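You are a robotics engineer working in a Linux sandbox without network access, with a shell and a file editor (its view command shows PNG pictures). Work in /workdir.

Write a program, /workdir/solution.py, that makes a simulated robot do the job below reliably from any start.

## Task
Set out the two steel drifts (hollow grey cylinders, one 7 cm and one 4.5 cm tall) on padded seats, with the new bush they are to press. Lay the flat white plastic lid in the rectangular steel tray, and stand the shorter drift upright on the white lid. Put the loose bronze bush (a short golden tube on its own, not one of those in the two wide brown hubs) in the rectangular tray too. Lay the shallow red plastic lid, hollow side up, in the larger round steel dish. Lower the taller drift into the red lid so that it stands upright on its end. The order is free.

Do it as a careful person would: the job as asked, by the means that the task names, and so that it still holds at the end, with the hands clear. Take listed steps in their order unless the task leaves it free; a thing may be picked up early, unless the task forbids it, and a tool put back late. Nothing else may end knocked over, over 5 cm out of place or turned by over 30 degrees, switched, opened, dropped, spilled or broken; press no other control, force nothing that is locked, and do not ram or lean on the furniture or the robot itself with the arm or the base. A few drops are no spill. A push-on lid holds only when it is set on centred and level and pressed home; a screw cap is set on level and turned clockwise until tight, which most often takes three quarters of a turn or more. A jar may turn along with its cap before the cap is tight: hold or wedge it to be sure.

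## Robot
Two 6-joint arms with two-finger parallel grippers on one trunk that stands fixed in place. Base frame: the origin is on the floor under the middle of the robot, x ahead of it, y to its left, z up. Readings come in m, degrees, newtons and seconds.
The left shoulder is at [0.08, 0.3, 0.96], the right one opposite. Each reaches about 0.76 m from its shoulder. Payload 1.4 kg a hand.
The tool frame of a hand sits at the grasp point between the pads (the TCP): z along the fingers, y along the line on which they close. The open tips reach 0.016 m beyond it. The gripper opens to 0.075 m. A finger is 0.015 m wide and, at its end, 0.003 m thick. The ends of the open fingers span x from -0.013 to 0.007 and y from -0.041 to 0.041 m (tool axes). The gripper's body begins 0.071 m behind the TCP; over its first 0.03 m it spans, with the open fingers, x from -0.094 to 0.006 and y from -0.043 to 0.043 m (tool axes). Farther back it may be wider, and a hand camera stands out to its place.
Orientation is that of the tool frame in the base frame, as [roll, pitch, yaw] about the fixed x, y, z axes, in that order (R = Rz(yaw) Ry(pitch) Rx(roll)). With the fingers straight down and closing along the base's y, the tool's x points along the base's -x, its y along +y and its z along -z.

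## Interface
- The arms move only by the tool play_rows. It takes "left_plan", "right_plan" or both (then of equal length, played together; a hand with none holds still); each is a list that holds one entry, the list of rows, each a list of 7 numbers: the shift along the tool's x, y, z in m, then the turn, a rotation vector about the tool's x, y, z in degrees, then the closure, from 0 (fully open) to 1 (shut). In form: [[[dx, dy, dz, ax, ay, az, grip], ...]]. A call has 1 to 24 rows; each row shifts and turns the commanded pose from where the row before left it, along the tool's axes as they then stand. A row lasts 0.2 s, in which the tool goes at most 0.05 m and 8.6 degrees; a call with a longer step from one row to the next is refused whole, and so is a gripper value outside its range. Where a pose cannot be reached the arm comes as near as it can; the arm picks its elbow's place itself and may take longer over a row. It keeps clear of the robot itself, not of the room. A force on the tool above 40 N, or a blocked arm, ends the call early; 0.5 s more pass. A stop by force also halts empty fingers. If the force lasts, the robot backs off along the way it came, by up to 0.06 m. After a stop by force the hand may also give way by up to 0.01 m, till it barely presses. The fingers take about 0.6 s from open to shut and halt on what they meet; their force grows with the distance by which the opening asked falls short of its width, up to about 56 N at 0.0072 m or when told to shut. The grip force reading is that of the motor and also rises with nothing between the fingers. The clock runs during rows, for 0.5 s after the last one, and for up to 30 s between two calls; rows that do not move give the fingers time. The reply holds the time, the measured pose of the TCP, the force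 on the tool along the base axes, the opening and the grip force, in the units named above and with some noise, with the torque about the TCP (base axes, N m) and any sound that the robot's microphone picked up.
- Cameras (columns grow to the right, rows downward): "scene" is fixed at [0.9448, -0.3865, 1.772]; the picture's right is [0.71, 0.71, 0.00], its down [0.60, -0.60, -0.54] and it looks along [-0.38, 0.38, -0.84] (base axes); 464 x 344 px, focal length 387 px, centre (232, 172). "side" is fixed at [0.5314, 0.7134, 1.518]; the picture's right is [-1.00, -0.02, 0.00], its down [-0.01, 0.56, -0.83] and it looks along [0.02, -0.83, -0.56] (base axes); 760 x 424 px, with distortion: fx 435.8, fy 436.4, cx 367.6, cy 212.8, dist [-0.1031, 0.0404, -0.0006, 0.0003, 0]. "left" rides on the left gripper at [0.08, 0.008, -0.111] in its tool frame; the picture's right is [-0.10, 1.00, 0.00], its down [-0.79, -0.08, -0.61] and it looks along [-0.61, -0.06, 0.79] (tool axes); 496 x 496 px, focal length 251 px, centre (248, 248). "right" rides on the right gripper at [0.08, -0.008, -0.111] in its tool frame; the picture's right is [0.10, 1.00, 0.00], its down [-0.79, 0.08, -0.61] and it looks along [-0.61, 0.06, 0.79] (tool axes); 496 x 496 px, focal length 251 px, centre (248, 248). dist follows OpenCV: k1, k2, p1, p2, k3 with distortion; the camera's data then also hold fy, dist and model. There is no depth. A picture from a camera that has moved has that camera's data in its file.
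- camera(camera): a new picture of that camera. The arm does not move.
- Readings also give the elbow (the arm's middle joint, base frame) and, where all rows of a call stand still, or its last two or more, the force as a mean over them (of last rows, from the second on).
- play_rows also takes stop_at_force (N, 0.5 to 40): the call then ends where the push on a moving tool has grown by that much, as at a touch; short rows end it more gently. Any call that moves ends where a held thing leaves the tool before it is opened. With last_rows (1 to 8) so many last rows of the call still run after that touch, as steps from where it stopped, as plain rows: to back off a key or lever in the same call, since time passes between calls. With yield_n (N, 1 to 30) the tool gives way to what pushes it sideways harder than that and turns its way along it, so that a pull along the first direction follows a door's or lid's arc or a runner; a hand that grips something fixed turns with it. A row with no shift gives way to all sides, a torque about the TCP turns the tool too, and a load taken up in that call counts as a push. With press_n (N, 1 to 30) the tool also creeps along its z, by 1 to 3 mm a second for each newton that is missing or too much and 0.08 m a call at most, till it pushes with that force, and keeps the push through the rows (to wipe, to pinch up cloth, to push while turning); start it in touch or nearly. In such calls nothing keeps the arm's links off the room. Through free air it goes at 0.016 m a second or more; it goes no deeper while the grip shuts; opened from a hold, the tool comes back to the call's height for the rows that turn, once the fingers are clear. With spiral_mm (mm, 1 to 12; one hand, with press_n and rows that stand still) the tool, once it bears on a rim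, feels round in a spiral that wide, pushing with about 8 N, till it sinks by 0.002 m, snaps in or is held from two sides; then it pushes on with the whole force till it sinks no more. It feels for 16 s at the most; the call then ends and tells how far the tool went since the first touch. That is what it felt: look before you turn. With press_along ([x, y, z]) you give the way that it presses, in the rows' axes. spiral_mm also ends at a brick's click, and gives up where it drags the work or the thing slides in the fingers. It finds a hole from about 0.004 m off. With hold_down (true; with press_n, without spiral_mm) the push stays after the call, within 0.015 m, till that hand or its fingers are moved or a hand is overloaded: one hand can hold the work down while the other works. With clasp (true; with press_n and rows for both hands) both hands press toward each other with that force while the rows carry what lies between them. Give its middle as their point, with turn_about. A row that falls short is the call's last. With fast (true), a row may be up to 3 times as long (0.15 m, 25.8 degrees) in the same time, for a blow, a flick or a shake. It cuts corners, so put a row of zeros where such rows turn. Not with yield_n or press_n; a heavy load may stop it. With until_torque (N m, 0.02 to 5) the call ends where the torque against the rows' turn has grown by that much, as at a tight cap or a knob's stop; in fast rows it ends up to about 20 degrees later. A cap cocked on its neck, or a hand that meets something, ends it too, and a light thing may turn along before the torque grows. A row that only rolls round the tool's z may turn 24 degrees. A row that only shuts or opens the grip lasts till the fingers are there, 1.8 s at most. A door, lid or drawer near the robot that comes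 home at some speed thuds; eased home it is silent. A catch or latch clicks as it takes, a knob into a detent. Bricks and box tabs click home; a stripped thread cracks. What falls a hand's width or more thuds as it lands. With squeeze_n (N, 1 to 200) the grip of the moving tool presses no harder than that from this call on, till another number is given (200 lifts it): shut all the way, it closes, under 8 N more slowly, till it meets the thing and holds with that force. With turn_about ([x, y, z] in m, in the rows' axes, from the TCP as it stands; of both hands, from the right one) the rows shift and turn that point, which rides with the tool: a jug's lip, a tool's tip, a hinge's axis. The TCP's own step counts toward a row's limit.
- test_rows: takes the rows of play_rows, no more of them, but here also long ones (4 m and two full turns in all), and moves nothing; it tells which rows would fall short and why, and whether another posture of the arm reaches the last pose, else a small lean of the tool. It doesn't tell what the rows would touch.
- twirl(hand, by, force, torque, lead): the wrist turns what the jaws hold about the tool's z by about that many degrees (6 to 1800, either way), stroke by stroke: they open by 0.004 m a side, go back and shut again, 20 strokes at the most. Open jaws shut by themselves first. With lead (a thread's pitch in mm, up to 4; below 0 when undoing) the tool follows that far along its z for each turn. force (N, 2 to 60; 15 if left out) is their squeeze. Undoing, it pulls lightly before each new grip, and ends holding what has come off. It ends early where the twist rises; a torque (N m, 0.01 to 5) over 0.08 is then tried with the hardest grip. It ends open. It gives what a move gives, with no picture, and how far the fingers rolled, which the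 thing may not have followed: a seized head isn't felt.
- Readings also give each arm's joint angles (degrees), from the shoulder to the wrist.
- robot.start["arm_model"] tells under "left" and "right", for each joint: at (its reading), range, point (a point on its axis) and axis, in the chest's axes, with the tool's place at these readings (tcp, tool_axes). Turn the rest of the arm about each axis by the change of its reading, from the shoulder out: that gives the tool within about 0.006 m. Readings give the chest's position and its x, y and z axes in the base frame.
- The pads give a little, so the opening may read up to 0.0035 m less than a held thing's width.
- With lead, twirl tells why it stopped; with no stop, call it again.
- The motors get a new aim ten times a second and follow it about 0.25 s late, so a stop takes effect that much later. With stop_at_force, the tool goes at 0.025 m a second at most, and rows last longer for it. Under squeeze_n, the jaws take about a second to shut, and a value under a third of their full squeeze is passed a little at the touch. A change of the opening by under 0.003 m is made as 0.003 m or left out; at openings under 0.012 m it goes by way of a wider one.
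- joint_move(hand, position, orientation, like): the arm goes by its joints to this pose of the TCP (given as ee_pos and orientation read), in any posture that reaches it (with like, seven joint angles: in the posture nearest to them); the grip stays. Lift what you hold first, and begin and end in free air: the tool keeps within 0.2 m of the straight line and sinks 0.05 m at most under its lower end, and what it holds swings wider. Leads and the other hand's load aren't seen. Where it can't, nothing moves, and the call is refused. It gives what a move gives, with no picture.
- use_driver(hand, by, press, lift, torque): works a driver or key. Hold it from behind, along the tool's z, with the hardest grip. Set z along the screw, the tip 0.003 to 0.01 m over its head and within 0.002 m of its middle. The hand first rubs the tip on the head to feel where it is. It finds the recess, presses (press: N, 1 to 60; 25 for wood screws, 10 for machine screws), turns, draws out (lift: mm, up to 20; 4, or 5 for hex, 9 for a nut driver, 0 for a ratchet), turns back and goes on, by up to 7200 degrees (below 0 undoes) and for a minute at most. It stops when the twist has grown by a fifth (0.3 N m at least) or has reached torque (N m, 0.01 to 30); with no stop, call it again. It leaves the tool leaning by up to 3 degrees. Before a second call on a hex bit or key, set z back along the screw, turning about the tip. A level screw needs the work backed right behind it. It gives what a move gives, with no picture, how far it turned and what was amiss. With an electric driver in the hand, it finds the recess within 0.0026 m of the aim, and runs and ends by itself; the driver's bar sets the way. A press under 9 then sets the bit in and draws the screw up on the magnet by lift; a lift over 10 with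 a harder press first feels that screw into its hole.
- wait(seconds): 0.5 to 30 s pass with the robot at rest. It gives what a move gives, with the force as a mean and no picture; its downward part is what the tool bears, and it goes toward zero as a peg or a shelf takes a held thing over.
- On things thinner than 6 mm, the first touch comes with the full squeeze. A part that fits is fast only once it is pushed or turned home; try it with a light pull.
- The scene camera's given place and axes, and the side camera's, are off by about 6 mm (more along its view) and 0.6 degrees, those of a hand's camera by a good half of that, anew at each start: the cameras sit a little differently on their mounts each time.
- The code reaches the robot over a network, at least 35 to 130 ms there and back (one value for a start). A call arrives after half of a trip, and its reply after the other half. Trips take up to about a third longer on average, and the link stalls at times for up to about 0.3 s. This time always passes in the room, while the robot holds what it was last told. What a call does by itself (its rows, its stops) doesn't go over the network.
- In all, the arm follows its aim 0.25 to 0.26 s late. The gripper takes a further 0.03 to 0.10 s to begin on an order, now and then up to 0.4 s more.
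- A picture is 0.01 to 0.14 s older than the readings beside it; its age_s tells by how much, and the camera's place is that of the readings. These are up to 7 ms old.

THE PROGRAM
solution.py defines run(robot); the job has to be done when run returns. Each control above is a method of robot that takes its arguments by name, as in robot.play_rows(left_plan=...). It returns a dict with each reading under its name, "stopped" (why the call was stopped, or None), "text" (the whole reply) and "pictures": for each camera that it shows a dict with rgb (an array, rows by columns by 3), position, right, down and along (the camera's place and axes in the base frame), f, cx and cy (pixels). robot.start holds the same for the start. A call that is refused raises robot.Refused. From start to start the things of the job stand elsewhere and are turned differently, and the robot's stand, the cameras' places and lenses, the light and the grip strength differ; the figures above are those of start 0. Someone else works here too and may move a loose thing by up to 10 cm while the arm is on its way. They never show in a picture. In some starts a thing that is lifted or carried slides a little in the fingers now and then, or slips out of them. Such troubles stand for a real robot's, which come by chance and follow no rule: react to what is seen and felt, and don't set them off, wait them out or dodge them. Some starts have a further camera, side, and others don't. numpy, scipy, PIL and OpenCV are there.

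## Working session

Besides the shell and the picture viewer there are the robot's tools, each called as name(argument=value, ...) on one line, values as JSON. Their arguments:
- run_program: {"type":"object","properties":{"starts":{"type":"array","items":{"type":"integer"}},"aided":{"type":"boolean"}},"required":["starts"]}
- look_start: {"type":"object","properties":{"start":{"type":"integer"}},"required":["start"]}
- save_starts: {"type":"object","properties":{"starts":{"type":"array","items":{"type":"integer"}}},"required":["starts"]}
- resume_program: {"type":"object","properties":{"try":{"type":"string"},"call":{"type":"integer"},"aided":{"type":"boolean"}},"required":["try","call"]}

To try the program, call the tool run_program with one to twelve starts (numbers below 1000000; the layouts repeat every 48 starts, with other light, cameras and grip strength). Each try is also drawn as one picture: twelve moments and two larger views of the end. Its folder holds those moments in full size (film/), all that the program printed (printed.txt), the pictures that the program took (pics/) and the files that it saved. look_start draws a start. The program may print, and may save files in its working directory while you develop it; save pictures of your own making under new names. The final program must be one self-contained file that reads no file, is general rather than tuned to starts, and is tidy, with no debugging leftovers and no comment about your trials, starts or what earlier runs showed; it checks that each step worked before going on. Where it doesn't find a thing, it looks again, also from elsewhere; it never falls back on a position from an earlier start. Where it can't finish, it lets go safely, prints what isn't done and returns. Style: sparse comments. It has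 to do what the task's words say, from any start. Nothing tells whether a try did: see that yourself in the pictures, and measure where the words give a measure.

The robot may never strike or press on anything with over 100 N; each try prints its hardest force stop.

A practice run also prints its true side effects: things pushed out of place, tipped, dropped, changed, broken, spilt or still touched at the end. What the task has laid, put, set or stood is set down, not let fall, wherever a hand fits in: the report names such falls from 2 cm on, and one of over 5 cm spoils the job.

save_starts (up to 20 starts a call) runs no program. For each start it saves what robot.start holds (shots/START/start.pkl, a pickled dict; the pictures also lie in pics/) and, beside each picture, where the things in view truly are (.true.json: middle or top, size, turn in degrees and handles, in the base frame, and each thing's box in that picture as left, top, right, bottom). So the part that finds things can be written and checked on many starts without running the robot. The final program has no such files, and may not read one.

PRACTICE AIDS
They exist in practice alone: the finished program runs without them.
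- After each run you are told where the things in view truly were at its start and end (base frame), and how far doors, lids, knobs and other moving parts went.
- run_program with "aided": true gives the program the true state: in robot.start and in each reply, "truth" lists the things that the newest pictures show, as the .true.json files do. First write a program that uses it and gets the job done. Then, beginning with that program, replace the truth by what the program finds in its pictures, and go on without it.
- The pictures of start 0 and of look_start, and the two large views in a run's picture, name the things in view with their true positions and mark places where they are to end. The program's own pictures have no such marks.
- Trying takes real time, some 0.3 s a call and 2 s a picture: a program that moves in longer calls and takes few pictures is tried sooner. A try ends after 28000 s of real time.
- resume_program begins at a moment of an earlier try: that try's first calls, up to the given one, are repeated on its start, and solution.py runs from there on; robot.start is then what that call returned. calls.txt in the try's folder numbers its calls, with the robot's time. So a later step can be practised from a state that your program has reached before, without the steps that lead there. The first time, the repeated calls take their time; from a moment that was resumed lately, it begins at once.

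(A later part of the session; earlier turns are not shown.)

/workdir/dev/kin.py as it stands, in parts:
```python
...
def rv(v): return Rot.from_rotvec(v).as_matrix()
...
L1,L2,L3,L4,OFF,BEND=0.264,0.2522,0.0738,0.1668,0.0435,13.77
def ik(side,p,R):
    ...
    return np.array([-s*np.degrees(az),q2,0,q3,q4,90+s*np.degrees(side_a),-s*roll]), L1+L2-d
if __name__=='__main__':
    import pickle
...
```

run_program(starts=[0,6,12,16], aided=true)

```text
start 0: the program ran to its end; ended at 46 s after 46 calls; force stops 0; side effects: none; picture: runs/005_start0/film.png
truly, at the start (base frame, m): tub lid middle [0.582, -0.313, 0.902], turned -95.0 degrees; steel parts tray top [0.73, -0.18, 0.902], turned -90.0 degrees; bush drift middle [0.591, -0.034, 0.922], turned 74.0 degrees; spare bronze bush middle [0.59, -0.18, 0.91], turned -90.0 degrees; red lid middle [0.687, 0.234, 0.906], turned 77.0 degrees; dish top [0.73, 0.04, 0.914], turned -90.0 degrees; bush drift middle [0.558, 0.115, 0.935], turned 132.0 degrees; red lid top [0.687, 0.234, 0.904], turned 77.0 degrees; steel parts tray middle [0.73, -0.18, 0.928], turned -90.0 degrees; hex key middle [0.704, -0.534, 0.902], turned -175.0 degrees; steel parts dish middle [0.73, 0.04, 0.921], turned -90.0 degrees
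truly, at the end (base frame, m): tub lid middle [0.582, -0.313, 0.902], turned -95.0 degrees; steel parts tray top [0.73, -0.18, 0.902], turned -90.0 degrees; bush drift middle [0.591, -0.034, 0.922], turned 74.0 degrees; spare bronze bush middle [0.59, -0.18, 0.91], turned -90.0 degrees; red lid middle [0.687, 0.234, 0.906], turned 77.0 degrees; dish top [0.73, 0.04, 0.914], turned -90.0 degrees; bush drift middle [0.558, 0.115, 0.935], turned 132.0 degrees; red lid top [0.687, 0.234, 0.904], turned 77.0 degrees; steel parts tray middle [0.73, -0.18, 0.928], turned -90.0 degrees; steel parts dish middle [0.73, 0.04, 0.921], turned -90.0 degrees
truly, parts that move: tester on key slides from 0 (shut) to 2 (open) mm: -0 at the start, -0 to -0 on the way, -0 at the end; test key slides from 0 (shut) to 2 (open) mm: -0 at the start, -0 to -0 on the way, -0 at the end
1.09  ] err mm [ 12.6   2.4 -58.3] deg [-0. -1.  0.] F [-5.2, 1.6, -1.2] gap 0.0751 0.1  
e45 t=14.6 l cmd [0.6063 0.088  1.09  ] err mm [ 12.4   2.6 -57.2] deg [-0.  -1.1 -0.1] F [-6.5, 2.7, -2.0] gap 0.0751 0.0  
e35 t=16.0 l cmd [0.624  0.0811 1.09  ] err mm [ 12.1   3.  -56.7] deg [-0.  -1.1 -0.1] F [-7.3, 2.4, -2.1] gap 0.0751 0.0  
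e27 t=17.4 l cmd [0.6352 0.0768 1.09  ] err mm [ 12.7   2.6 -57.4] deg [-0.  -1.  -0.1] F [-7.0, 3.6, -2.4] gap 0.0751 0.1  
e20 t=18.7 l cmd [0.6427 0.0739 1.09  ] err mm [ 12.2   3.  -57. ] deg [-0.  -1.  -0.1] F [-6.4, 3.3, -2.8] gap 0.0751 0.0  
back t=20.6 l cmd [0.5047 0.1274 1.09  ] err mm [ 14.3   0.7 -68.6] deg [0.5 0.6 0. ] F [7.2, -4.0, 1.8] gap 0.0751 0.1  
 t=23.0 l cmd [0.3577 0.2982 1.0854] err mm [ 27.9  -2.7 -64.1] deg [-0.4 -4.5 -0.1] F [-0.7, -0.4, -1.8] gap 0.0751 0.1  
up t=24.7 r cmd [ 0.3567 -0.3008  1.0845] err mm [ 12.1  -0.4 -70. ] deg [ 0.   0.8 -0.2] F [0.0, 0.0, -1.8] gap 0.0751 0.2  
e80 t=26.9 r cmd [ 0.438  -0.2323  1.06  ] err mm [ 12.2  -0.6 -65.6] deg [ 0.1  0.4 -0.1] F [3.3, -0.7, 1.8] gap 0.0751 0.1  
e55 t=28.9 r cmd [ 0.5285 -0.2161  1.06  ] err mm [  9.7  -2.  -61.8] deg [ 0.3 -0.7 -0.1] F [-5.1, -0.5, -2.4] gap 0.0751 0.0  
e40 t=30.4 r cmd [ 0.564  -0.2097  1.06  ] err mm [  9.   -1.9 -60.9] deg [ 0.3 -0.6 -0.1] F [-6.2, -1.6, -3.3] gap 0.0751 0.0  
back t=32.2 r cmd [ 0.438  -0.2323  1.06  ] err mm [ 12.5  -0.3 -63.9] deg [ 0.1  0.1 -0. ] F [6.0, 0.1, 2.2] gap 0.0751 0.0  
e80 t=34.0 r cmd [ 0.5295 -0.2159  1.09  ] err mm [  7.1  -2.2 -65.5] deg [-0.1  0.5 -0. ] F [-3.1, -1.2, -0.5] gap 0.0751 0.0  
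e60 t=35.8 r cmd [ 0.5994 -0.2034  1.09  ] err mm [ 11.2  -1.9 -60. ] deg [ 0.1 -0.6 -0. ] F [-5.4, -1.2, -1.5] gap 0.0751 0.1  
e45 t=37.3 r cmd [ 0.6368 -0.1967  1.09  ] err mm [ 12.1  -2.6 -57.7] deg [ 0.1 -0.6 -0. ] F [-6.1, -1.9, -1.5] gap 0.0751 0.1  
e35 t=38.7 r cmd [ 0.6555 -0.1933  1.09  ] err mm [ 11.9  -1.9 -57.2] deg [ 0.1 -0.6 -0. ] F [-6.6, -0.9, -1.6] gap 0.0751 0.0  
e27 t=40.0 r cmd [ 0.6673 -0.1912  1.09  ] err mm [ 11.9  -2.  -56.7] deg [ 0.1 -0.6 -0. ] F [-6.3, -1.6, -1.6] gap 0.0751 0.1  
e20 t=41.4 r cmd [ 0.6752 -0.1898  1.09  ] err mm [ 11.6  -1.1 -57.4] deg [ 0.1 -0.6  0.1] F [-7.2, -1.6, -2.6] gap 0.0751 0.0  
back t=43.3 r cmd [ 0.5295 -0.2159  1.09  ] err mm [ 15.   -0.9 -65.7] deg [-0.1  0.5 -0. ] F [5.7, 1.1, 1.7] gap 0.0751 0.0  
 t=45.8 r cmd [ 0.3567 -0.3008  1.0845] err mm [ 11.2   2.  -63.9] deg [ 0.3 -0.4  0. ] F [-7.4, -0.2, -4.8] gap 0.0751 0.0

start 6: the program ran to its end; ended at 45 s after 46 calls; force stops 0; side effects: none; picture: runs/005_start6/film.png
truly, at the start (base frame, m): tub lid middle [0.58, -0.252, 0.902], turned 32.0 degrees; steel parts tray top [0.73, -0.13, 0.902], turned -90.0 degrees; bush drift middle [0.597, -0.069, 0.922], turned -142.0 degrees; spare bronze bush middle [0.59, -0.13, 0.91], turned -90.0 degrees; red lid middle [0.664, 0.309, 0.906], turned -12.0 degrees; dish top [0.73, 0.09, 0.914], turned -90.0 degrees; bush drift middle [0.55, 0.165, 0.935], turned 15.0 degrees; red lid top [0.664, 0.309, 0.904], turned -12.0 degrees; hex key middle [0.704, -0.484, 0.902], turned -175.0 degrees; steel parts tray middle [0.73, -0.13, 0.928], turned -90.0 degrees; steel parts dish middle [0.73, 0.09, 0.921], turned -90.0 degrees
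truly, at the end (base frame, m): tub lid middle [0.58, -0.252, 0.902], turned 32.0 degrees; steel parts tray top [0.73, -0.13, 0.902], turned -90.0 degrees; bush drift middle [0.597, -0.069, 0.922], turned -142.0 degrees; spare bronze bush middle [0.59, -0.13, 0.91], turned -90.0 degrees; red lid middle [0.664, 0.309, 0.906], turned -12.0 degrees; dish top [0.73, 0.09, 0.914], turned -90.0 degrees; bush drift middle [0.55, 0.165, 0.935], turned 15.0 degrees; red lid top [0.664, 0.309, 0.904], turned -12.0 degrees; hex key middle [0.704, -0.484, 0.902], turned -175.0 degrees; steel parts tray middle [0.73, -0.13, 0.928], turned -90.0 degrees; steel parts dish middle [0.73, 0.09, 0.921], turned -90.0 degrees
truly, parts that move: tester on key slides from 0 (shut) to 2 (open) mm: -0 at the start, -0 to -0 on the way, -0 at the end; test key slides from 0 (shut) to 2 (open) mm: -0 at the start, -0 to -0 on the way, -0 at the end; pliers handle turns from 0 (shut) to 24 (open) degrees: -0 at the start, -0 to -0 on the way, -0 at the end
[0.5829 0.1361 1.09  ] err mm [ 12.   -0.3 -61.7] deg [-0.3 -0.7  0. ] F [-4.3, 1.3, -1.2] gap 0.075 0.1  
e45 t=14.1 l cmd [0.6192 0.1247 1.09  ] err mm [ 10.9   0.9 -60.5] deg [-0.3 -0.7  0.1] F [-6.0, 1.8, -2.4] gap 0.075 0.0  
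e35 t=15.4 l cmd [0.6373 0.1191 1.09  ] err mm [ 11.4   0.7 -60.5] deg [-0.3 -0.7  0.1] F [-6.2, 1.6, -1.5] gap 0.075 0.0  
e27 t=16.7 l cmd [0.6488 0.1155 1.09  ] err mm [ 11.9   1.1 -60. ] deg [-0.3 -0.7  0.1] F [-7.4, 1.9, -3.0] gap 0.075 0.1  
e20 t=17.9 l cmd [0.6564 0.1131 1.09  ] err mm [ 10.7   1.1 -61.2] deg [-0.3 -0.7  0.1] F [-7.4, 2.7, -2.0] gap 0.075 0.0  
back t=19.7 l cmd [0.5152 0.1573 1.09  ] err mm [ 14.9   0.3 -68.4] deg [0.1 0.6 0.2] F [7.7, -2.6, 1.4] gap 0.075 0.1  
 t=22.1 l cmd [0.358  0.2986 1.0854] err mm [ 11.   -2.2 -63.2] deg [-0.1 -0.4  0.2] F [-6.5, -1.5, -4.1] gap 0.075 0.1  
up t=23.7 r cmd [ 0.3572 -0.3029  1.0844] err mm [ 11.7  -0.8 -69.2] deg [ 0.   0.9 -0.1] F [-1.4, -0.3, -3.1] gap 0.075 0.1  
e80 t=26.1 r cmd [ 0.4322 -0.2056  1.06  ] err mm [ 12.5  -0.7 -65.8] deg [ 0.3  0.7 -0.3] F [4.2, -0.1, 1.8] gap 0.075 0.1  
e55 t=28.1 r cmd [ 0.5214 -0.1829  1.06  ] err mm [ 12.5  -1.3 -60.7] deg [ 0.5 -0.4 -0.3] F [-4.8, -1.8, -1.4] gap 0.075 0.0  
e40 t=29.6 r cmd [ 0.5563 -0.1741  1.06  ] err mm [ 11.8  -1.2 -60.1] deg [ 0.5 -0.5 -0.3] F [-4.8, -2.3, -2.5] gap 0.075 0.0  
back t=31.4 r cmd [ 0.4322 -0.2056  1.06  ] err mm [ 13.4   0.1 -65.9] deg [ 0.3  0.6 -0.2] F [5.8, -0.1, 3.2] gap 0.075 0.2  
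e80 t=33.2 r cmd [ 0.5223 -0.1827  1.09  ] err mm [  7.8  -1.3 -65.7] deg [-0.2  0.6 -0.1] F [-3.2, -2.2, -1.2] gap 0.075 0.0  
e60 t=34.9 r cmd [ 0.5912 -0.1652  1.09  ] err mm [ 10.7  -0.7 -61.2] deg [ 0.1 -0.6 -0. ] F [-5.9, -2.4, -1.3] gap 0.075 0.0  
e45 t=36.4 r cmd [ 0.628  -0.1559  1.09  ] err mm [ 10.7  -1.7 -59.5] deg [ 0.1 -0.6 -0.1] F [-6.0, -1.6, -2.0] gap 0.075 0.1  
e35 t=37.7 r cmd [ 0.6464 -0.1512  1.09  ] err mm [ 11.6  -0.8 -60.1] deg [ 0.1 -0.7 -0.1] F [-7.0, -2.0, -2.4] gap 0.075 0.1  
e27 t=39.0 r cmd [ 0.658  -0.1483  1.09  ] err mm [ 11.8  -0.8 -59.3] deg [ 0.1 -0.6 -0.1] F [-6.5, -1.4, -2.3] gap 0.075 0.0  
e20 t=40.3 r cmd [ 0.6658 -0.1463  1.09  ] err mm [ 11.4  -0.2 -59. ] deg [ 0.1 -0.6 -0. ] F [-8.4, -2.3, -3.4] gap 0.075 0.1  
back t=42.1 r cmd [ 0.5223 -0.1827  1.09  ] err mm [ 15.6   0.7 -64.8] deg [-0.2  0.6 -0.1] F [6.9, 0.6, 2.6] gap 0.075 0.0  
 t=44.5 r cmd [ 0.3572 -0.3029  1.0844] err mm [ 10.5   1.6 -63. ] deg [ 0.3 -0.4  0.1] F [-6.5, 0.7, -3.1] gap 0.075 0.0

start 12: the program ran to its end; ended at 44 s after 46 calls; force stops 0; side effects: none; picture: runs/005_start12/film.png
truly, at the start (base frame, m): tub lid middle [0.603, -0.289, 0.902], turned 176.0 degrees; steel parts tray top [0.73, -0.13, 0.902], turned -90.0 degrees; bush drift middle [0.592, -0.062, 0.922], turned -32.0 degrees; spare bronze bush middle [0.59, -0.13, 0.91], turned -90.0 degrees; red lid middle [0.666, 0.292, 0.906], turned 179.0 degrees; dish top [0.73, 0.09, 0.914], turned -90.0 degrees; bush drift middle [0.557, 0.052, 0.935], turned 32.0 degrees; red lid top [0.666, 0.292, 0.904], turned 179.0 degrees; hex key middle [0.704, -0.484, 0.902], turned -175.0 degrees; steel parts tray middle [0.73, -0.13, 0.928], turned -90.0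 degrees; steel parts dish middle [0.73, 0.09, 0.921], turned -90.0 degrees
truly, at the end (base frame, m): tub lid middle [0.603, -0.289, 0.902], turned 176.0 degrees; steel parts tray top [0.73, -0.13, 0.902], turned -90.0 degrees; bush drift middle [0.592, -0.062, 0.922], turned -32.0 degrees; spare bronze bush middle [0.59, -0.13, 0.91], turned -90.0 degrees; red lid middle [0.666, 0.292, 0.906], turned 179.0 degrees; dish top [0.73, 0.09, 0.914], turned -90.0 degrees; bush drift middle [0.557, 0.052, 0.935], turned 32.0 degrees; red lid top [0.666, 0.292, 0.904], turned 179.0 degrees; steel parts tray middle [0.73, -0.13, 0.928], turned -90.0 degrees; steel parts dish middle [0.73, 0.09, 0.921], turned -90.0 degrees
truly, parts that move: tester on key slides from 0 (shut) to 2 (open) mm: -0 at the start, -0 to -0 on the way, -0 at the end; test key slides from 0 (shut) to 2 (open) mm: -0 at the start, -0 to -0 on the way, -0 at the end; pliers handle turns from 0 (shut) to 24 (open) degrees: -0 at the start, -0 to -0 on the way, -0 at the end
09  ] err mm [ 12.1   1.2 -59.6] deg [-0.1 -0.9  0.1] F [-4.2, 1.0, -1.9] gap 0.0749 0.0  
e45 t=14.2 l cmd [0.6192 0.1247 1.09  ] err mm [ 12.9   1.  -58.9] deg [-0.2 -1.1 -0. ] F [-6.4, 2.7, -2.0] gap 0.0749 0.1  
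e35 t=15.5 l cmd [0.6373 0.1191 1.09  ] err mm [ 11.9   1.3 -59.7] deg [-0.1 -0.9 -0. ] F [-9.3, 3.0, -3.6] gap 0.0749 0.1  
e27 t=16.8 l cmd [0.6488 0.1155 1.09  ] err mm [ 11.9   1.  -57.8] deg [-0.2 -1.  -0. ] F [-6.5, 2.0, -2.4] gap 0.0749 0.0  
e20 t=18.1 l cmd [0.6564 0.1131 1.09  ] err mm [ 11.5   1.  -58.9] deg [-0.1 -0.9 -0. ] F [-8.3, 3.1, -2.1] gap 0.0749 0.1  
back t=19.9 l cmd [0.5152 0.1573 1.09  ] err mm [ 12.6  -0.9 -69.7] deg [ 0.3  0.6 -0. ] F [7.5, -2.1, 1.7] gap 0.0749 0.0  
 t=22.3 l cmd [0.3597 0.2973 1.0869] err mm [ 13.   -2.6 -64.9] deg [-0.2 -1.3 -0.1] F [0.2, 0.0, 0.1] gap 0.0749 0.1  
up t=23.9 r cmd [ 0.3583 -0.3006  1.0855] err mm [ 12.   -0.2 -68.7] deg [-0.   0.9 -0. ] F [-5.4, 0.0, -4.7] gap 0.0749 0.0  
e80 t=26.1 r cmd [ 0.4322 -0.2056  1.06  ] err mm [ 14.2   0.1 -63.6] deg [ 0.3  0.3 -0.3] F [3.9, 0.2, 0.9] gap 0.0749 0.1  
e55 t=28.0 r cmd [ 0.5214 -0.1829  1.06  ] err mm [ 10.9  -0.7 -58.3] deg [ 0.6 -0.7 -0.1] F [-5.6, -1.8, -2.9] gap 0.0749 0.1  
e40 t=29.5 r cmd [ 0.5563 -0.1741  1.06  ] err mm [ 11.   -0.7 -58.2] deg [ 0.6 -0.9 -0.1] F [-5.3, -2.4, -1.5] gap 0.0749 0.0  
back t=31.2 r cmd [ 0.4322 -0.2056  1.06  ] err mm [ 13.2   0.2 -63.8] deg [ 0.2  0.3 -0.2] F [6.6, 0.5, 3.2] gap 0.0749 0.0  
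e80 t=33.0 r cmd [ 0.5223 -0.1827  1.09  ] err mm [  8.6  -1.4 -62.2] deg [-0.  -0.  -0.1] F [-2.6, -0.4, -1.7] gap 0.0749 0.0  
e60 t=34.8 r cmd [ 0.5912 -0.1652  1.09  ] err mm [  9.9  -1.  -58.7] deg [ 0.2 -1.  -0. ] F [-4.6, -1.9, -1.8] gap 0.0749 0.0  
e45 t=36.3 r cmd [ 0.628  -0.1559  1.09  ] err mm [ 11.   -0.9 -57.6] deg [ 0.2 -1.1 -0. ] F [-6.4, -1.8, -2.1] gap 0.0749 0.1  
e35 t=37.6 r cmd [ 0.6464 -0.1512  1.09  ] err mm [ 11.3  -0.9 -58.8] deg [ 0.2 -0.9 -0. ] F [-6.9, -2.1, -1.9] gap 0.0749 0.1  
e27 t=38.9 r cmd [ 0.658  -0.1483  1.09  ] err mm [ 11.8  -0.8 -56.3] deg [ 0.2 -1.  -0. ] F [-7.5, -2.9, -2.5] gap 0.0749 0.1  
e20 t=40.2 r cmd [ 0.6658 -0.1463  1.09  ] err mm [ 11.3  -0.9 -56.4] deg [ 0.2 -1.  -0. ] F [-7.9, -2.2, -3.2] gap 0.0749 0.1  
back t=42.0 r cmd [ 0.5223 -0.1827  1.09  ] err mm [ 15.1   0.8 -65. ] deg [-0.1  0.4 -0. ] F [8.2, 1.4, 1.4] gap 0.0749 0.1  
 t=44.4 r cmd [ 0.3583 -0.3006  1.0855] err mm [ 10.4   2.6 -63.1] deg [ 0.3 -0.5  0.1] F [-3.4, 0.3, -2.7] gap 0.0749 0.0

start 16: the program ran to its end; ended at 44 s after 46 calls; force stops 0; side effects: none; picture: runs/005_start16/film.png
truly, at the start (base frame, m): tub lid middle [0.577, -0.261, 0.902], turned -12.0 degrees; steel parts tray top [0.73, -0.18, 0.902], turned -90.0 degrees; bush drift middle [0.615, -0.05, 0.922], turned -129.0 degrees; spare bronze bush middle [0.59, -0.18, 0.91], turned -90.0 degrees; red lid middle [0.571, 0.222, 0.906], turned 120.0 degrees; dish top [0.73, 0.04, 0.914], turned -90.0 degrees; bush drift middle [0.594, 0.061, 0.935], turned -17.0 degrees; red lid top [0.571, 0.222, 0.904], turned 120.0 degrees; steel parts tray middle [0.73, -0.18, 0.928], turned -90.0 degrees; hex key middle [0.704, -0.534, 0.902], turned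 -175.0 degrees; steel parts dish middle [0.73, 0.04, 0.921], turned -90.0 degrees
truly, at the end (base frame, m): tub lid middle [0.577, -0.261, 0.902], turned -12.0 degrees; steel parts tray top [0.73, -0.18, 0.902], turned -90.0 degrees; bush drift middle [0.615, -0.05, 0.922], turned -129.0 degrees; spare bronze bush middle [0.583, -0.098, 0.91], turned -93.0 degrees; red lid middle [0.571, 0.222, 0.906], turned 120.0 degrees; dish top [0.73, 0.04, 0.914], turned -90.0 degrees; bush drift middle [0.594, 0.061, 0.935], turned -17.0 degrees; red lid top [0.571, 0.222, 0.904], turned 120.0 degrees; steel parts tray middle [0.73, -0.18, 0.928], turned -90.0 degrees
truly, parts that move: tester on key slides from 0 (shut) to 2 (open) mm: -0 at the start, -0 to -0 on the way, -0 at the end; test key slides from 0 (shut) to 2 (open) mm: -0 at the start, -0 to -0 on the way, -0 at the end
.5709 0.1017 1.09  ] err mm [ 10.6  -0.3 -60.1] deg [-0.2 -0.7 -0. ] F [-4.9, 2.4, -2.2] gap 0.075 0.0  
e45 t=14.0 l cmd [0.6063 0.088  1.09  ] err mm [ 11.1   0.2 -59.7] deg [-0.2 -0.8 -0. ] F [-6.8, 2.3, -1.8] gap 0.075 0.1  
e35 t=15.2 l cmd [0.624  0.0811 1.09  ] err mm [ 10.8   1.2 -59. ] deg [-0.2 -0.7  0.1] F [-7.0, 2.6, -1.9] gap 0.075 0.0  
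e27 t=16.5 l cmd [0.6352 0.0768 1.09  ] err mm [ 10.6   0.9 -58.7] deg [-0.2 -0.8 -0. ] F [-7.6, 3.0, -2.0] gap 0.075 0.0  
e20 t=17.8 l cmd [0.6427 0.0739 1.09  ] err mm [ 10.4   1.2 -58.5] deg [-0.2 -0.7 -0. ] F [-7.0, 2.6, -2.7] gap 0.075 0.1  
back t=19.6 l cmd [0.5047 0.1274 1.09  ] err mm [ 12.4  -1.4 -68.5] deg [ 0.3  0.6 -0. ] F [7.9, -3.4, 1.3] gap 0.075 0.1  
 t=22.1 l cmd [0.3577 0.3022 1.0862] err mm [ 10.3  -1.9 -64.3] deg [-0.2 -0.4  0.1] F [-5.3, -0.9, -3.3] gap 0.075 0.0  
up t=23.7 r cmd [ 0.3581 -0.3014  1.0845] err mm [ 14.6   0.8 -69.3] deg [-0.   0.9  0.1] F [-0.7, -0.9, -3.7] gap 0.075 0.0  
e80 t=25.9 r cmd [ 0.438  -0.2323  1.06  ] err mm [ 13.8  -0.2 -67.6] deg [ 0.2  0.4 -0.3] F [2.5, 0.2, -0.1] gap 0.075 0.1  
e55 t=27.8 r cmd [ 0.5285 -0.2161  1.06  ] err mm [ 11.   -0.6 -62.9] deg [ 0.3 -0.6 -0.2] F [-5.1, -1.4, -2.3] gap 0.075 0.0  
e40 t=29.3 r cmd [ 0.564  -0.2097  1.06  ] err mm [ 11.5  -1.1 -60.3] deg [ 0.4 -0.7 -0.2] F [-5.6, -1.2, -2.6] gap 0.075 0.1  
back t=30.9 r cmd [ 0.438  -0.2323  1.06  ] err mm [ 13.3   0.8 -65.4] deg [ 0.1  0.6 -0.2] F [4.9, 0.1, 2.2] gap 0.075 0.0  
e80 t=32.7 r cmd [ 0.5295 -0.2159  1.09  ] err mm [ 10.1  -1.2 -63.6] deg [-0.1  0.1 -0.2] F [-1.6, -0.4, -0.6] gap 0.075 0.0  
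e60 t=34.4 r cmd [ 0.5994 -0.2034  1.09  ] err mm [ 10.7  -1.3 -60. ] deg [ 0.1 -0.9 -0.3] F [-5.6, -0.5, -1.5] gap 0.075 0.0  
e45 t=35.9 r cmd [ 0.6368 -0.1967  1.09  ] err mm [ 10.7  -1.4 -58.7] deg [ 0.1 -0.9 -0.2] F [-6.1, -1.2, -1.0] gap 0.075 0.0  
e35 t=37.2 r cmd [ 0.6555 -0.1933  1.09  ] err mm [ 10.4  -1.  -60.8] deg [ 0.  -0.8 -0.2] F [-6.5, -1.6, -2.6] gap 0.075 0.0  
e27 t=38.5 r cmd [ 0.6673 -0.1912  1.09  ] err mm [ 10.5  -1.4 -58.9] deg [ 0.1 -0.9 -0.2] F [-7.9, -1.3, -3.2] gap 0.075 0.1  
e20 t=39.7 r cmd [ 0.6752 -0.1898  1.09  ] err mm [ 10.4  -1.  -58.8] deg [ 0.1 -0.9 -0.2] F [-8.3, -2.0, -1.9] gap 0.075 0.0  
back t=41.5 r cmd [ 0.5295 -0.2159  1.09  ] err mm [ 14.    0.1 -68.3] deg [-0.2  0.7 -0.2] F [6.7, 1.2, 1.4] gap 0.075 0.1  
 t=43.9 r cmd [ 0.3581 -0.3014  1.0845] err mm [ 11.    2.7 -65.1] deg [ 0.3 -0.2  0.1] F [-1.1, 1.8, -1.1] gap 0.075 0.0
```

```bash
cd /workdir; cat > dev/geo.py <<'E'
import pickle,cv2,numpy as np
from kin import *
def proj(p,X):
    d=np.atleast_2d(X)-p['position']; w=np.maximum(d@p['along'],1e-3); x=d@p['right']/w; y=d@p['down']/w
    if 'dist' in p:
        r2=x*x+y*y; k=1+p['dist'][0]*r2+p['dist'][1]*r2*r2; x=x*k;y=y*k
    return np.c_[p['cx']+p['f']*x,p['cy']+p.get('fy',p['f'])*y]
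def circ(x,y,z,r,n=60):
    a=np.linspace(0,2*np.pi,n,endpoint=False); return np.c_[x+r*np.cos(a),y+r*np.sin(a),z+0*a]
def rrect(x,y,z,hx,hy,r,n=120):
    P=[]
    for k,(sx,sy) in enumerate([(1,1),(-1,1),(-1,-1),(1,-1)]):
        a=np.linspace(0,np.pi/2,8)+k*np.pi/2; P+=list(np.c_[sx*(hx-r)+r*np.cos(a),sy*(hy-r)+r*np.sin(a)])
    P=np.array(P+[P[0]]); s=np.r_[0,np.cumsum(np.linalg.norm(np.diff(P,axis=0),axis=1))]; t=np.linspace(0,s[-1],n,endpoint=False)
    return np.c_[x+np.interp(t,s,P[:,0]),y+np.interp(t,s,P[:,1]),z+0*t]
def curves(truth):
    C=[]
    for t in truth:
        if 'centre' not in t or 'size' not in t: continue
        x,y,z=t['centre']; n=t['name']
        if n in('tub lid','red lid','bush drift','spare bronze bush','servo cover'): C.append((n,circ(x,y,t['foot_top_z'][1],t['size'][0]/2)))
        if n=='steel parts dish': C.append((n,circ(x,y,.942,.074)))
        if n=='steel parts tray': C.append((n,rrect(x,y,.956,.075,.095,.025)))
    return C
def draw(p,C,k=1):
    im=cv2.resize(p['rgb'][:,:,::-1],None,fx=k,fy=k,interpolation=cv2.INTER_CUBIC)
    for n,X in C:
        X=X[(X-p['position'])@p['along']>0.02]
        for u in proj(p,X):
            if abs(u).max()<2000: cv2.circle(im,tuple(np.int32(u*k)),1,(0,255,0),-1)
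    return im
def save(ims,cols,f='dev/m.png'):
    ims=list(ims)
    while len(ims)%cols: ims.append(np.zeros_like(ims[0]))
    cv2.imwrite(f,np.vstack([np.hstack(ims[i:i+cols]) for i in range(0,len(ims),cols)]))
E
cat > dev/t.py <<'E'
from geo import *
L=pickle.load(open('runs/005_start0/log.pkl','rb'))
ims=[]
for i in (0,2,3,6,8,10,12,13,16,18):
    t,c,r=L[i]; p=r['pictures'][c]; print(i,c,r['rd'][c+'_ee_pos'],r['rd'][c+'_joint angles'])
    ims.append(draw(p,curves(r['truth']))[:330,60:440])
save(ims,5)
E
rm -f dev/m.png; python3 dev/t.py
```

```text
0 left [0.4318, 0.1627, 0.9946] [20.1, 1.3, 0.0, 106.0, 33.2, 89.4, -0.6]
2 left [0.5495, 0.1162, 1.0006] [20.5, 29.0, 0.0, 70.1, 40.2, 89.5, -0.7]
3 left [0.5152, 0.1283, 1.0276] [20.6, 6.7, 0.0, 105.3, 8.0, 89.6, -0.6]
6 left [0.6361, 0.0841, 1.0333] [20.4, 35.9, 0.0, 64.6, 18.6, 89.4, -0.7]
8 left [0.6549, 0.0769, 1.033] [20.5, 42.0, 0.0, 54.6, 22.5, 89.4, -0.7]
10 right [0.4502, -0.2329, 0.9944] [9.6, 1.0, 0.0, 106.5, 32.8, 89.6, -0.2]
12 right [0.573, -0.2116, 0.9991] [9.7, 28.4, 0.0, 71.2, 39.7, 89.6, -0.2]
13 right [0.5366, -0.2181, 1.0245] [9.7, 6.4, 0.0, 106.0, 8.1, 89.7, -0.3]
16 right [0.6674, -0.1952, 1.0328] [9.7, 36.5, 0.0, 63.4, 19.6, 89.7, -0.2]
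18 right [0.6868, -0.1909, 1.0326] [9.8, 42.5, 0.0, 53.4, 23.5, 89.7, -0.2]
```

View /workdir/dev/m.png

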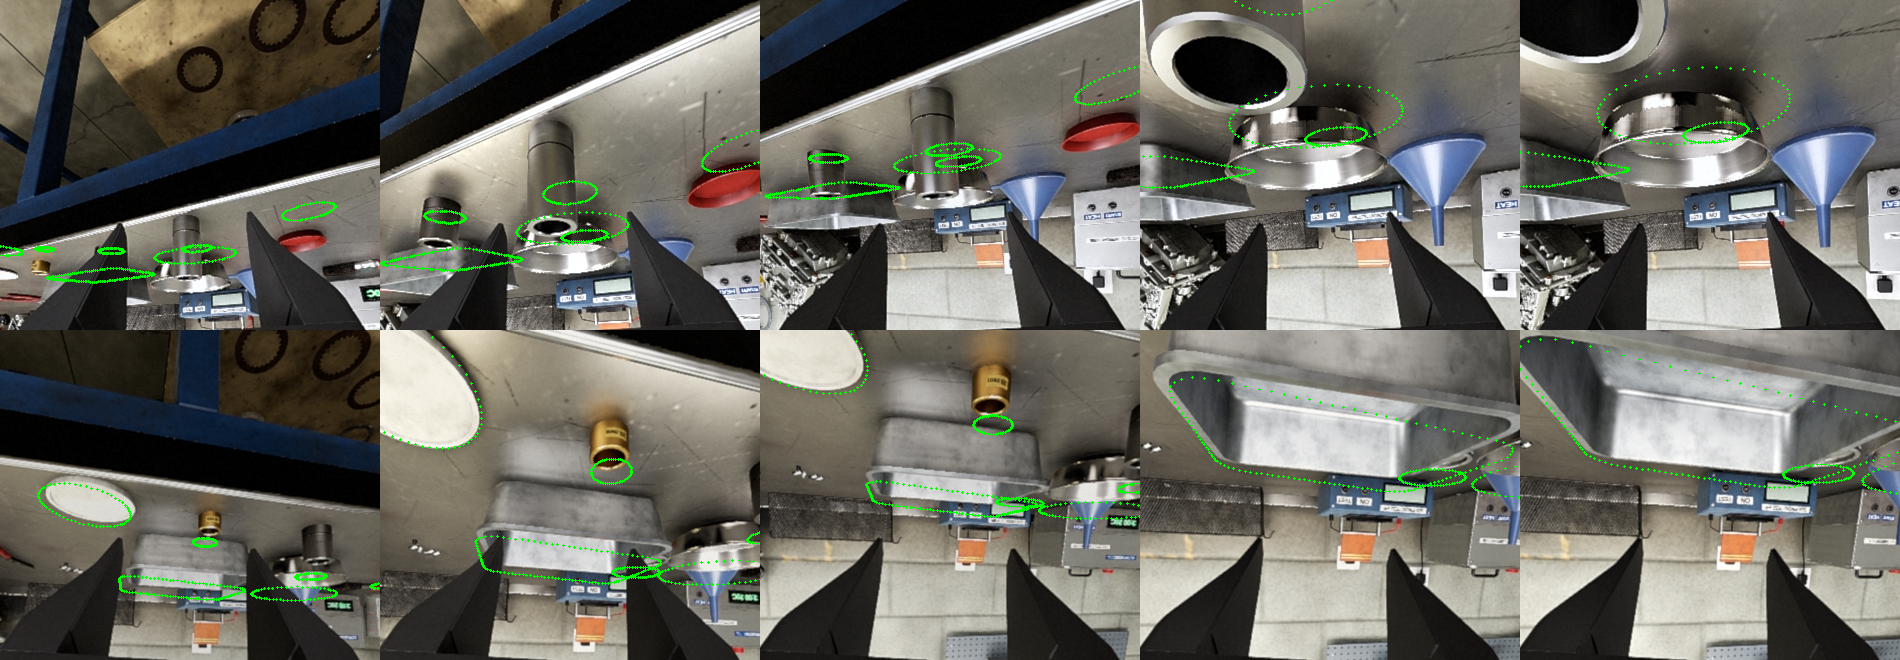

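```bash
cd /workdir; cat > dev/posefit.py <<'E'
from geo import *
from scipy.optimize import least_squares
from scipy.ndimage import map_coordinates
MOUNT={}
for s,k in(('left',1),('right',-1)):
    z=np.array([-0.6096,-0.0595*k,0.7905]); x=np.array([-0.097*k,0.9953,0]); x-=z*(x@z)/(z@z); x/=np.linalg.norm(x); z/=np.linalg.norm(z)
    MOUNT[s]=(np.array([0.081,0.0075*k,-0.111]),np.c_[x,np.cross(z,x),z])
def toolpose(p,s):
    R=np.c_[p['right'],p['down'],p['along']]@MOUNT[s][1].T
    return p['position']-R@MOUNT[s][0],R
def moved(p,x,piv):
    Q=rv(x[3:]); q=dict(p); q['position']=piv+Q@(p['position']-piv)+x[:3]
    for k in('right','down','along'): q[k]=Q@p[k]
    return q
def tensor(rgb,sig):
    g=cv2.GaussianBlur(np.log(rgb.astype(np.float32)+25),(0,0),sig)
    gx=cv2.Sobel(g,-1,1,0)/8*sig; gy=cv2.Sobel(g,-1,0,1)/8*sig
    return np.dstack([(gx*gx).mean(2),(gx*gy).mean(2),(gy*gy).mean(2)])
def edge(T,u,n):
    sh=u.shape[:-1]; u=u.reshape(-1,2); 
    t=np.stack([map_coordinates(T[...,k],[u[:,1]-.5,u[:,0]-.5],order=1) for k in range(3)],-1).reshape(*sh,3)
    a=t[...,0]*n[...,0]**2+2*t[...,1]*n[...,0]*n[...,1]+t[...,2]*n[...,1]**2
    return a, t[...,0]+t[...,2]
MASK=np.zeros((496,496),np.uint8)
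cv2.fillPoly(MASK,[np.array([(30,330),(175,200),(195,210),(195,300),(300,300),(300,205),(320,205),(450,330),(400,496),(80,496)])],1)
def sample(p,C):
    U=[];N=[];X=[]
    for nme,P in C:
        u=proj(p,P); t=np.roll(u,-1,0)-np.roll(u,1,0); n=np.c_[t[:,1],-t[:,0]]/(np.linalg.norm(t,axis=1)[:,None]+1e-9)
        U.append(u);N.append(n);X.append(P)
    U,N,X=map(np.vstack,(U,N,X))
    ok=((X-p['position'])@p['along']>0.02)&(U>3).all(1)&(U<492).all(1)
    ok[ok]&=MASK[U[ok,1].astype(int),U[ok,0].astype(int)]==0
    return U[ok],N[ok],X[ok]
def score(p,C,T):
    u,n,X=sample(p,C); a,tot=edge(T,u,n)
    return np.sum((2*a-tot)/(tot+0.03**2)-0.25)
def refine(p,C,piv,x,Ts):
    for T,rng in Ts:
        q=moved(p,x,piv); u,n,X=sample(q,C); d=np.linspace(-rng,rng,25)
        a,_=edge(T,u[:,None]+d[None,:,None]*n[:,None],n[:,None]); a=np.sqrt(np.maximum(a,0))*np.exp(-0.5*(d/rng)**2)
        j=a.argmax(1); ok=(j>0)&(j<24); w=np.minimum(a.max(1)/0.04,1)*ok; tgt=u+d[j][:,None]*n
        def f(x): return np.r_[w*((proj(moved(p,x,piv),X)-tgt)*n).sum(1),x[:3]/0.03,x[3:]/0.2]
        x=least_squares(f,x,loss='cauchy',f_scale=rng/4,x_scale=[.001]*3+[.005]*3,max_nfev=8).x
    return x
def fit(p,s,C,x0=None):
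    piv,R=toolpose(p,s); T3,T2,T1=[tensor(p['rgb'],g) for g in(2.5,1.5,0.9)]
    y=R[:,1]; rad=np.cross(y,[0,0,1]); cands=[]
    base=np.zeros(6) if x0 is None else x0
    for pit in np.radians(np.arange(-10,10.1,1.0) if x0 is None else np.arange(-4,4.1,1)):
        for dz in np.arange(-0.032,0.0321,0.004) if x0 is None else np.arange(-0.016,0.0161,0.004):
            for yw in np.radians((-3,-1.5,0,1.5,3) if x0 is None else (0,)):
                x=base+np.r_[0,0,dz,y*pit+[0,0,yw]]; cands.append((score(moved(p,x,piv),C,T3),tuple(x)))
    cands.sort(reverse=True); res=[]
    for sc,x in cands[:6]:
        x=refine(p,C,piv,np.array(x),[(T3,10),(T2,7),(T2,5),(T1,3),(T1,2)]); res.append((score(moved(p,x,piv),C,T1),tuple(x)))
    sc,x=max(res); return np.array(x),sc,moved(p,np.array(x),piv)
if __name__=='__main__':
    import sys
    np.set_printoptions(precision=1,suppress=True,linewidth=200)
    ims=[]
    for run in sys.argv[1:]:
        L=pickle.load(open(f'runs/{run}/log.pkl','rb')); last={}
        for t,c,r in L:
            if c not in MOUNT: continue
            p=r['pictures'][c]; C=[k for k in curves(r['truth']) if k[0]!='servo cover']
            x,sc,q=fit(p,c,C,last.get(c)); last[c]=x
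            P,R=toolpose(p,c); y=R[:,1]; B=np.c_[np.cross(y,[0,0,1]),y,[0,0,1]]
            print(run[4:],c[0],'e%.0f'%(r['rd'][c+'_joint angles'][3]-BEND),'dp',B.T@x[:3]*1e3,'dr',np.degrees(B.T@x[3:]),'%.0f'%sc)
            ims.append(cv2.resize(draw(q,C)[:300,48:448],(200,150),interpolation=cv2.INTER_AREA))
    save(ims,9)
E
rm -f dev/m.png; time python3 dev/posefit.py 005_start0 005_start6 005_start12 005_start16
```

```text
start0 l e92 dp [ -5.2   9.2 -12.2] dr [-1.2  7.   1.1] 82
start0 l e69 dp [ -6.8  12.5 -12.7] dr [-1.3  7.2  0.5] 117
start0 l e56 dp [ -8.1  13.2 -15.1] dr [-1.1  6.6  0.3] 133
start0 l e92 dp [ -1.6   7.8 -22. ] dr [-1.   7.1  0.8] 109
start0 l e72 dp [ -0.3  10.5 -23.6] dr [-1.   7.1  0.5] 138
start0 l e59 dp [  0.3  11.8 -24.8] dr [-1.1  7.1  0.9] 123
start0 l e51 dp [ -2.6  14.  -26. ] dr [-0.9  6.7 -0.3] 149
start0 l e45 dp [ -3.3  14.1 -26.1] dr [-1.   6.7 -0.4] 117
start0 l e41 dp [ -3.8  14.5 -26.4] dr [-1.   6.8 -0.5] 110
start0 r e93 dp [-5.8 -3.2  4.2] dr [-1.  -2.3  0.1] 50
start0 r e70 dp [-11.7   1.8  -1.5] dr [-1.8 -3.6  2. ] 37
start0 r e57 dp [-8.4 -2.4 12.4] dr [ 2.4 -0.7  1. ] 64
start0 r e92 dp [-10.2  -0.1  10.7] dr [ 3.  -1.4 -1.3] 125
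start0 r e72 dp [-9.2  3.3 11.7] dr [ 2.2 -1.  -3.5] 89
start0 r e58 dp [-10.3   4.   11.8] dr [ 2.2 -0.8 -3.5] 85
start0 r e50 dp [-9.8  2.6 11.4] dr [ 2.3 -0.8 -3.5] 87
start0 r e44 dp [-9.6  2.1 11. ] dr [ 2.3 -0.8 -3.1] 81
start0 r e40 dp [-9.6  2.1 11. ] dr [ 2.3 -0.8 -3.2] 80
start6 l e93 dp [-21.  -15.1 -21.2] dr [-1.2 -0.1  5.3] 41
start6 l e70 dp [-10.2 -10.4 -30.3] dr [-2.5 -1.6  4.5] 32
start6 l e57 dp [-28.  -16.2 -43.6] dr [-0.4 -0.2  9.4] 46
start6 l e92 dp [-66.5 -19.5 -72. ] dr [-0.  -7.4  7.5] 92
start6 l e72 dp [-79.4 -18.3 -67.5] dr [-0.5 -7.9  8.5] 93
start6 l e59 dp [-96.1 -17.6 -62.2] dr [-1.4 -6.4  3.4] 87
start6 l e51 dp [-94.1 -20.4 -57.9] dr [-1.9 -4.9  3.8] 90
start6 l e45 dp [-112.4  -17.4  -68.7] dr [ -0.3 -10.7   4.2] 68
start6 l e42 dp [-118.6  -18.   -67.6] dr [ -0.3 -10.7   4.3] 70
start6 r e92 dp [  1.8 -10.8  -7. ] dr [-1.1  0.6  3.2] 84
start6 r e69 dp [ 2.  -4.2 -5.6] dr [-1.2  0.9  0.4] 137
start6 r e56 dp [ 1.8 -3.9 -4.9] dr [-1.1  1.1  0.3] 145
start6 r e92 dp [ 0.3 -3.1 -4.4] dr [-1.7  1.1 -0.5] 150
start6 r e72 dp [ 2.2 -4.5 -3.2] dr [-1.8  1.5 -0.3] 150
start6 r e59 dp [ 2.3 -2.  -4.2] dr [-2.   1.4 -0.9] 100
start6 r e51 dp [ 2.  -3.4 -4.3] dr [-2.   1.4 -0.5] 87
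start6 r e45 dp [ 2.  -4.1 -4.8] dr [-2.   1.3  0.1] 85
start6 r e40 dp [ 2.3 -4.7 -4.9] dr [-2.   1.2 -0. ] 82
start12 l e93 dp [-4.4 -8.  -4.5] dr [ 0.4  5.  -0.6] 96
start12 l e69 dp [ -0.3 -10.   -6.8] dr [0.7 5.  0. ] 93
start12 l e57 dp [ 0.9 -3.2 -9.6] dr [ 0.3  4.6 -1.5] 98
start12 l e92 dp [  7.2  -2.4 -13.9] dr [ 0.6  4.4 -1.6] 147
start12 l e72 dp [ 10.1   1.2 -15.1] dr [ 0.1  4.7 -1.3] 120
start12 l e59 dp [  8.3  -1.4 -14.1] dr [ 0.3  5.1 -0.5] 86
start12 l e51 dp [  6.   -4.3 -13.7] dr [ 0.4  5.2 -0. ] 86
start12 l e45 dp [  5.7  -4.  -13.8] dr [0.5 5.3 0.1] 87
start12 l e41 dp [  6.2  -3.  -14.5] dr [ 0.5  5.2 -0.2] 82
start12 r e92 dp [ 3.6 -1.5 -2. ] dr [-1.5  2.5  1.6] 80
start12 r e69 dp [ 1.3  0.9 -4.9] dr [-2.4  2.1  1.9] 147
start12 r e57 dp [ 1.2  1.8 -4.7] dr [-2.5  2.3  1.5] 142
start12 r e92 dp [-2.4  4.7 -3.3] dr [-3.3  2.5 -0.1] 135
start12 r e73 dp [-1.9  3.1 -3.7] dr [-3.3  2.8  0.3] 132
start12 r e59 dp [ 1.9  2.  -6.5] dr [-3.3  2.5  0.2] 103
start12 r e51 dp [ 1.7  2.  -7.4] dr [-3.4  2.4  0.3] 88
start12 r e45 dp [ 1.4  1.8 -7.8] dr [-3.4  2.3  0.9] 84
start12 r e41 dp [ 7.1 -0.3 -8.2] dr [-3.2  2.7  0.7] 87
start16 l e92 dp [-2.8 -4.   2.3] dr [1.4 1.8 2.2] 96
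start16 l e69 dp [ 0.7 -3.5  1.9] dr [0.9 2.  2.3] 111
start16 l e56 dp [ 1.4 -3.   1.4] dr [0.9 2.2 2.4] 103
start16 l e92 dp [ 2.8 -0.9 -1.1] dr [0.  1.8 2.2] 143
start16 l e72 dp [ 0.8 -0.5 -2.2] dr [-0.2  1.8  1.8] 147
start16 l e59 dp [ 1.1 -1.  -3.3] dr [0.  1.7 2. ] 146
start16 l e51 dp [ 4.1  2.2 -2.6] dr [-0.5  2.2  0.3] 119
start16 l e46 dp [ 2.5  2.8 -2.2] dr [-0.1  2.  -0.3] 124
start16 l e41 dp [ 1.7  2.4 -1.7] dr [-0.2  2.2  0.1] 111
start16 r e93 dp [-11.4  -6.1  -8.5] dr [-0.4  2.4 -0.5] 103
start16 r e70 dp [-10.8  -5.   -7. ] dr [ 0.7  2.8 -1.5] 141
start16 r e57 dp [-10.9  -5.6  -7.2] dr [ 0.7  2.8 -1.3] 152
start16 r e92 dp [-10.6  -4.4 -12.1] dr [ 0.9  3.1 -1.9] 152
start16 r e73 dp [-10.9  -4.7 -11.6] dr [ 0.8  3.4 -2.3] 130
start16 r e59 dp [-11.1  -1.6 -11.3] dr [ 0.5  3.6 -3.9] 84
start16 r e52 dp [-10.4  -6.2 -12.8] dr [ 0.6  3.2 -1.6] 85
start16 r e46 dp [ -9.9  -5.8 -13.1] dr [ 0.5  3.2 -1.7] 77
start16 r e41 dp [ -9.3  -5.9 -13.4] dr [ 0.4  3.2 -1.8] 78
real	0m29.147s
user	0m28.632s
sys	0m0.412s
```

```bash
cd /workdir; cat > dev/t.py <<'E'
from posefit import *
np.set_printoptions(precision=1,suppress=True,linewidth=200)
L=pickle.load(open('runs/004_start0/log.pkl','rb'))
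ims=[]
for i in (8,9,10):
    t,c,r=L[i]; p=r['pictures'][c]; C=[k for k in curves(r['truth']) if k[0]!='servo cover']
    P,R=toolpose(p,c); y=R[:,1]; B=np.c_[np.cross(y,[0,0,1]),y,[0,0,1]]; best=None
    for pit in (7,14,21):
      for dz in ((-0.02,-0.04) if i<10 else (-0.02,-0.05,-0.08)):
       for dr in ((0,) if i<10 else (0,-0.03)):
        for dy in ((0.013,) if i<10 else (0.013,0.03)):
          x,sc,q=fit(p,c,C,np.r_[B@[dr,dy,dz],y*np.radians(pit)])
          if best is None or sc>best[1]: best=(x,sc,q)
    x,sc,q=best
    print(P*1e3,ik(c,P,R)[0],'dp',B.T@x[:3]*1e3,'dr',np.degrees(B.T@x[3:]),sc, ik(c,*toolpose(q,c))[0]); ims.append(draw(q,C)[:300])
L=pickle.load(open('runs/005_start6/log.pkl','rb'))
for i in (1,4,7):
    t,c,r=L[i]; ims.append(draw(r['pictures'][c],curves(r['truth']))[:300])
save(ims,3)
E
rm -f dev/m.png; python3 dev/t.py
```

```text
[685.4 235.9 986.5] [ 5.8 50.8  0.  42.1 37.1 90.   0.1] dp [-12.1   9.6 -25.1] dr [-1.   8.1 -1.9] 56.56580502637062 [ 4.3 59.9  0.  26.  52.3 86.9 -1.7]
[694.7 233.4 941. ] [ 6.  51.   0.  53.  24.6 90.2  0.2] dp [ 10.4  -0.7 -24.9] dr [ -1.6   5.  -20.8] 47.12090751197001 [  2.2  72.6   0.   13.8  50.1  70.9 -15.5]
[ 687.6  165.  1001.5] [12.2 57.2  0.  27.5 43.6 90.4  0.3] dp [-29.3   7.7 -61.9] dr [-1.2 12.6  0.8] 75.00851106493744 [11.2 61.7  0.  26.3 53.  89.3  1. ]
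```

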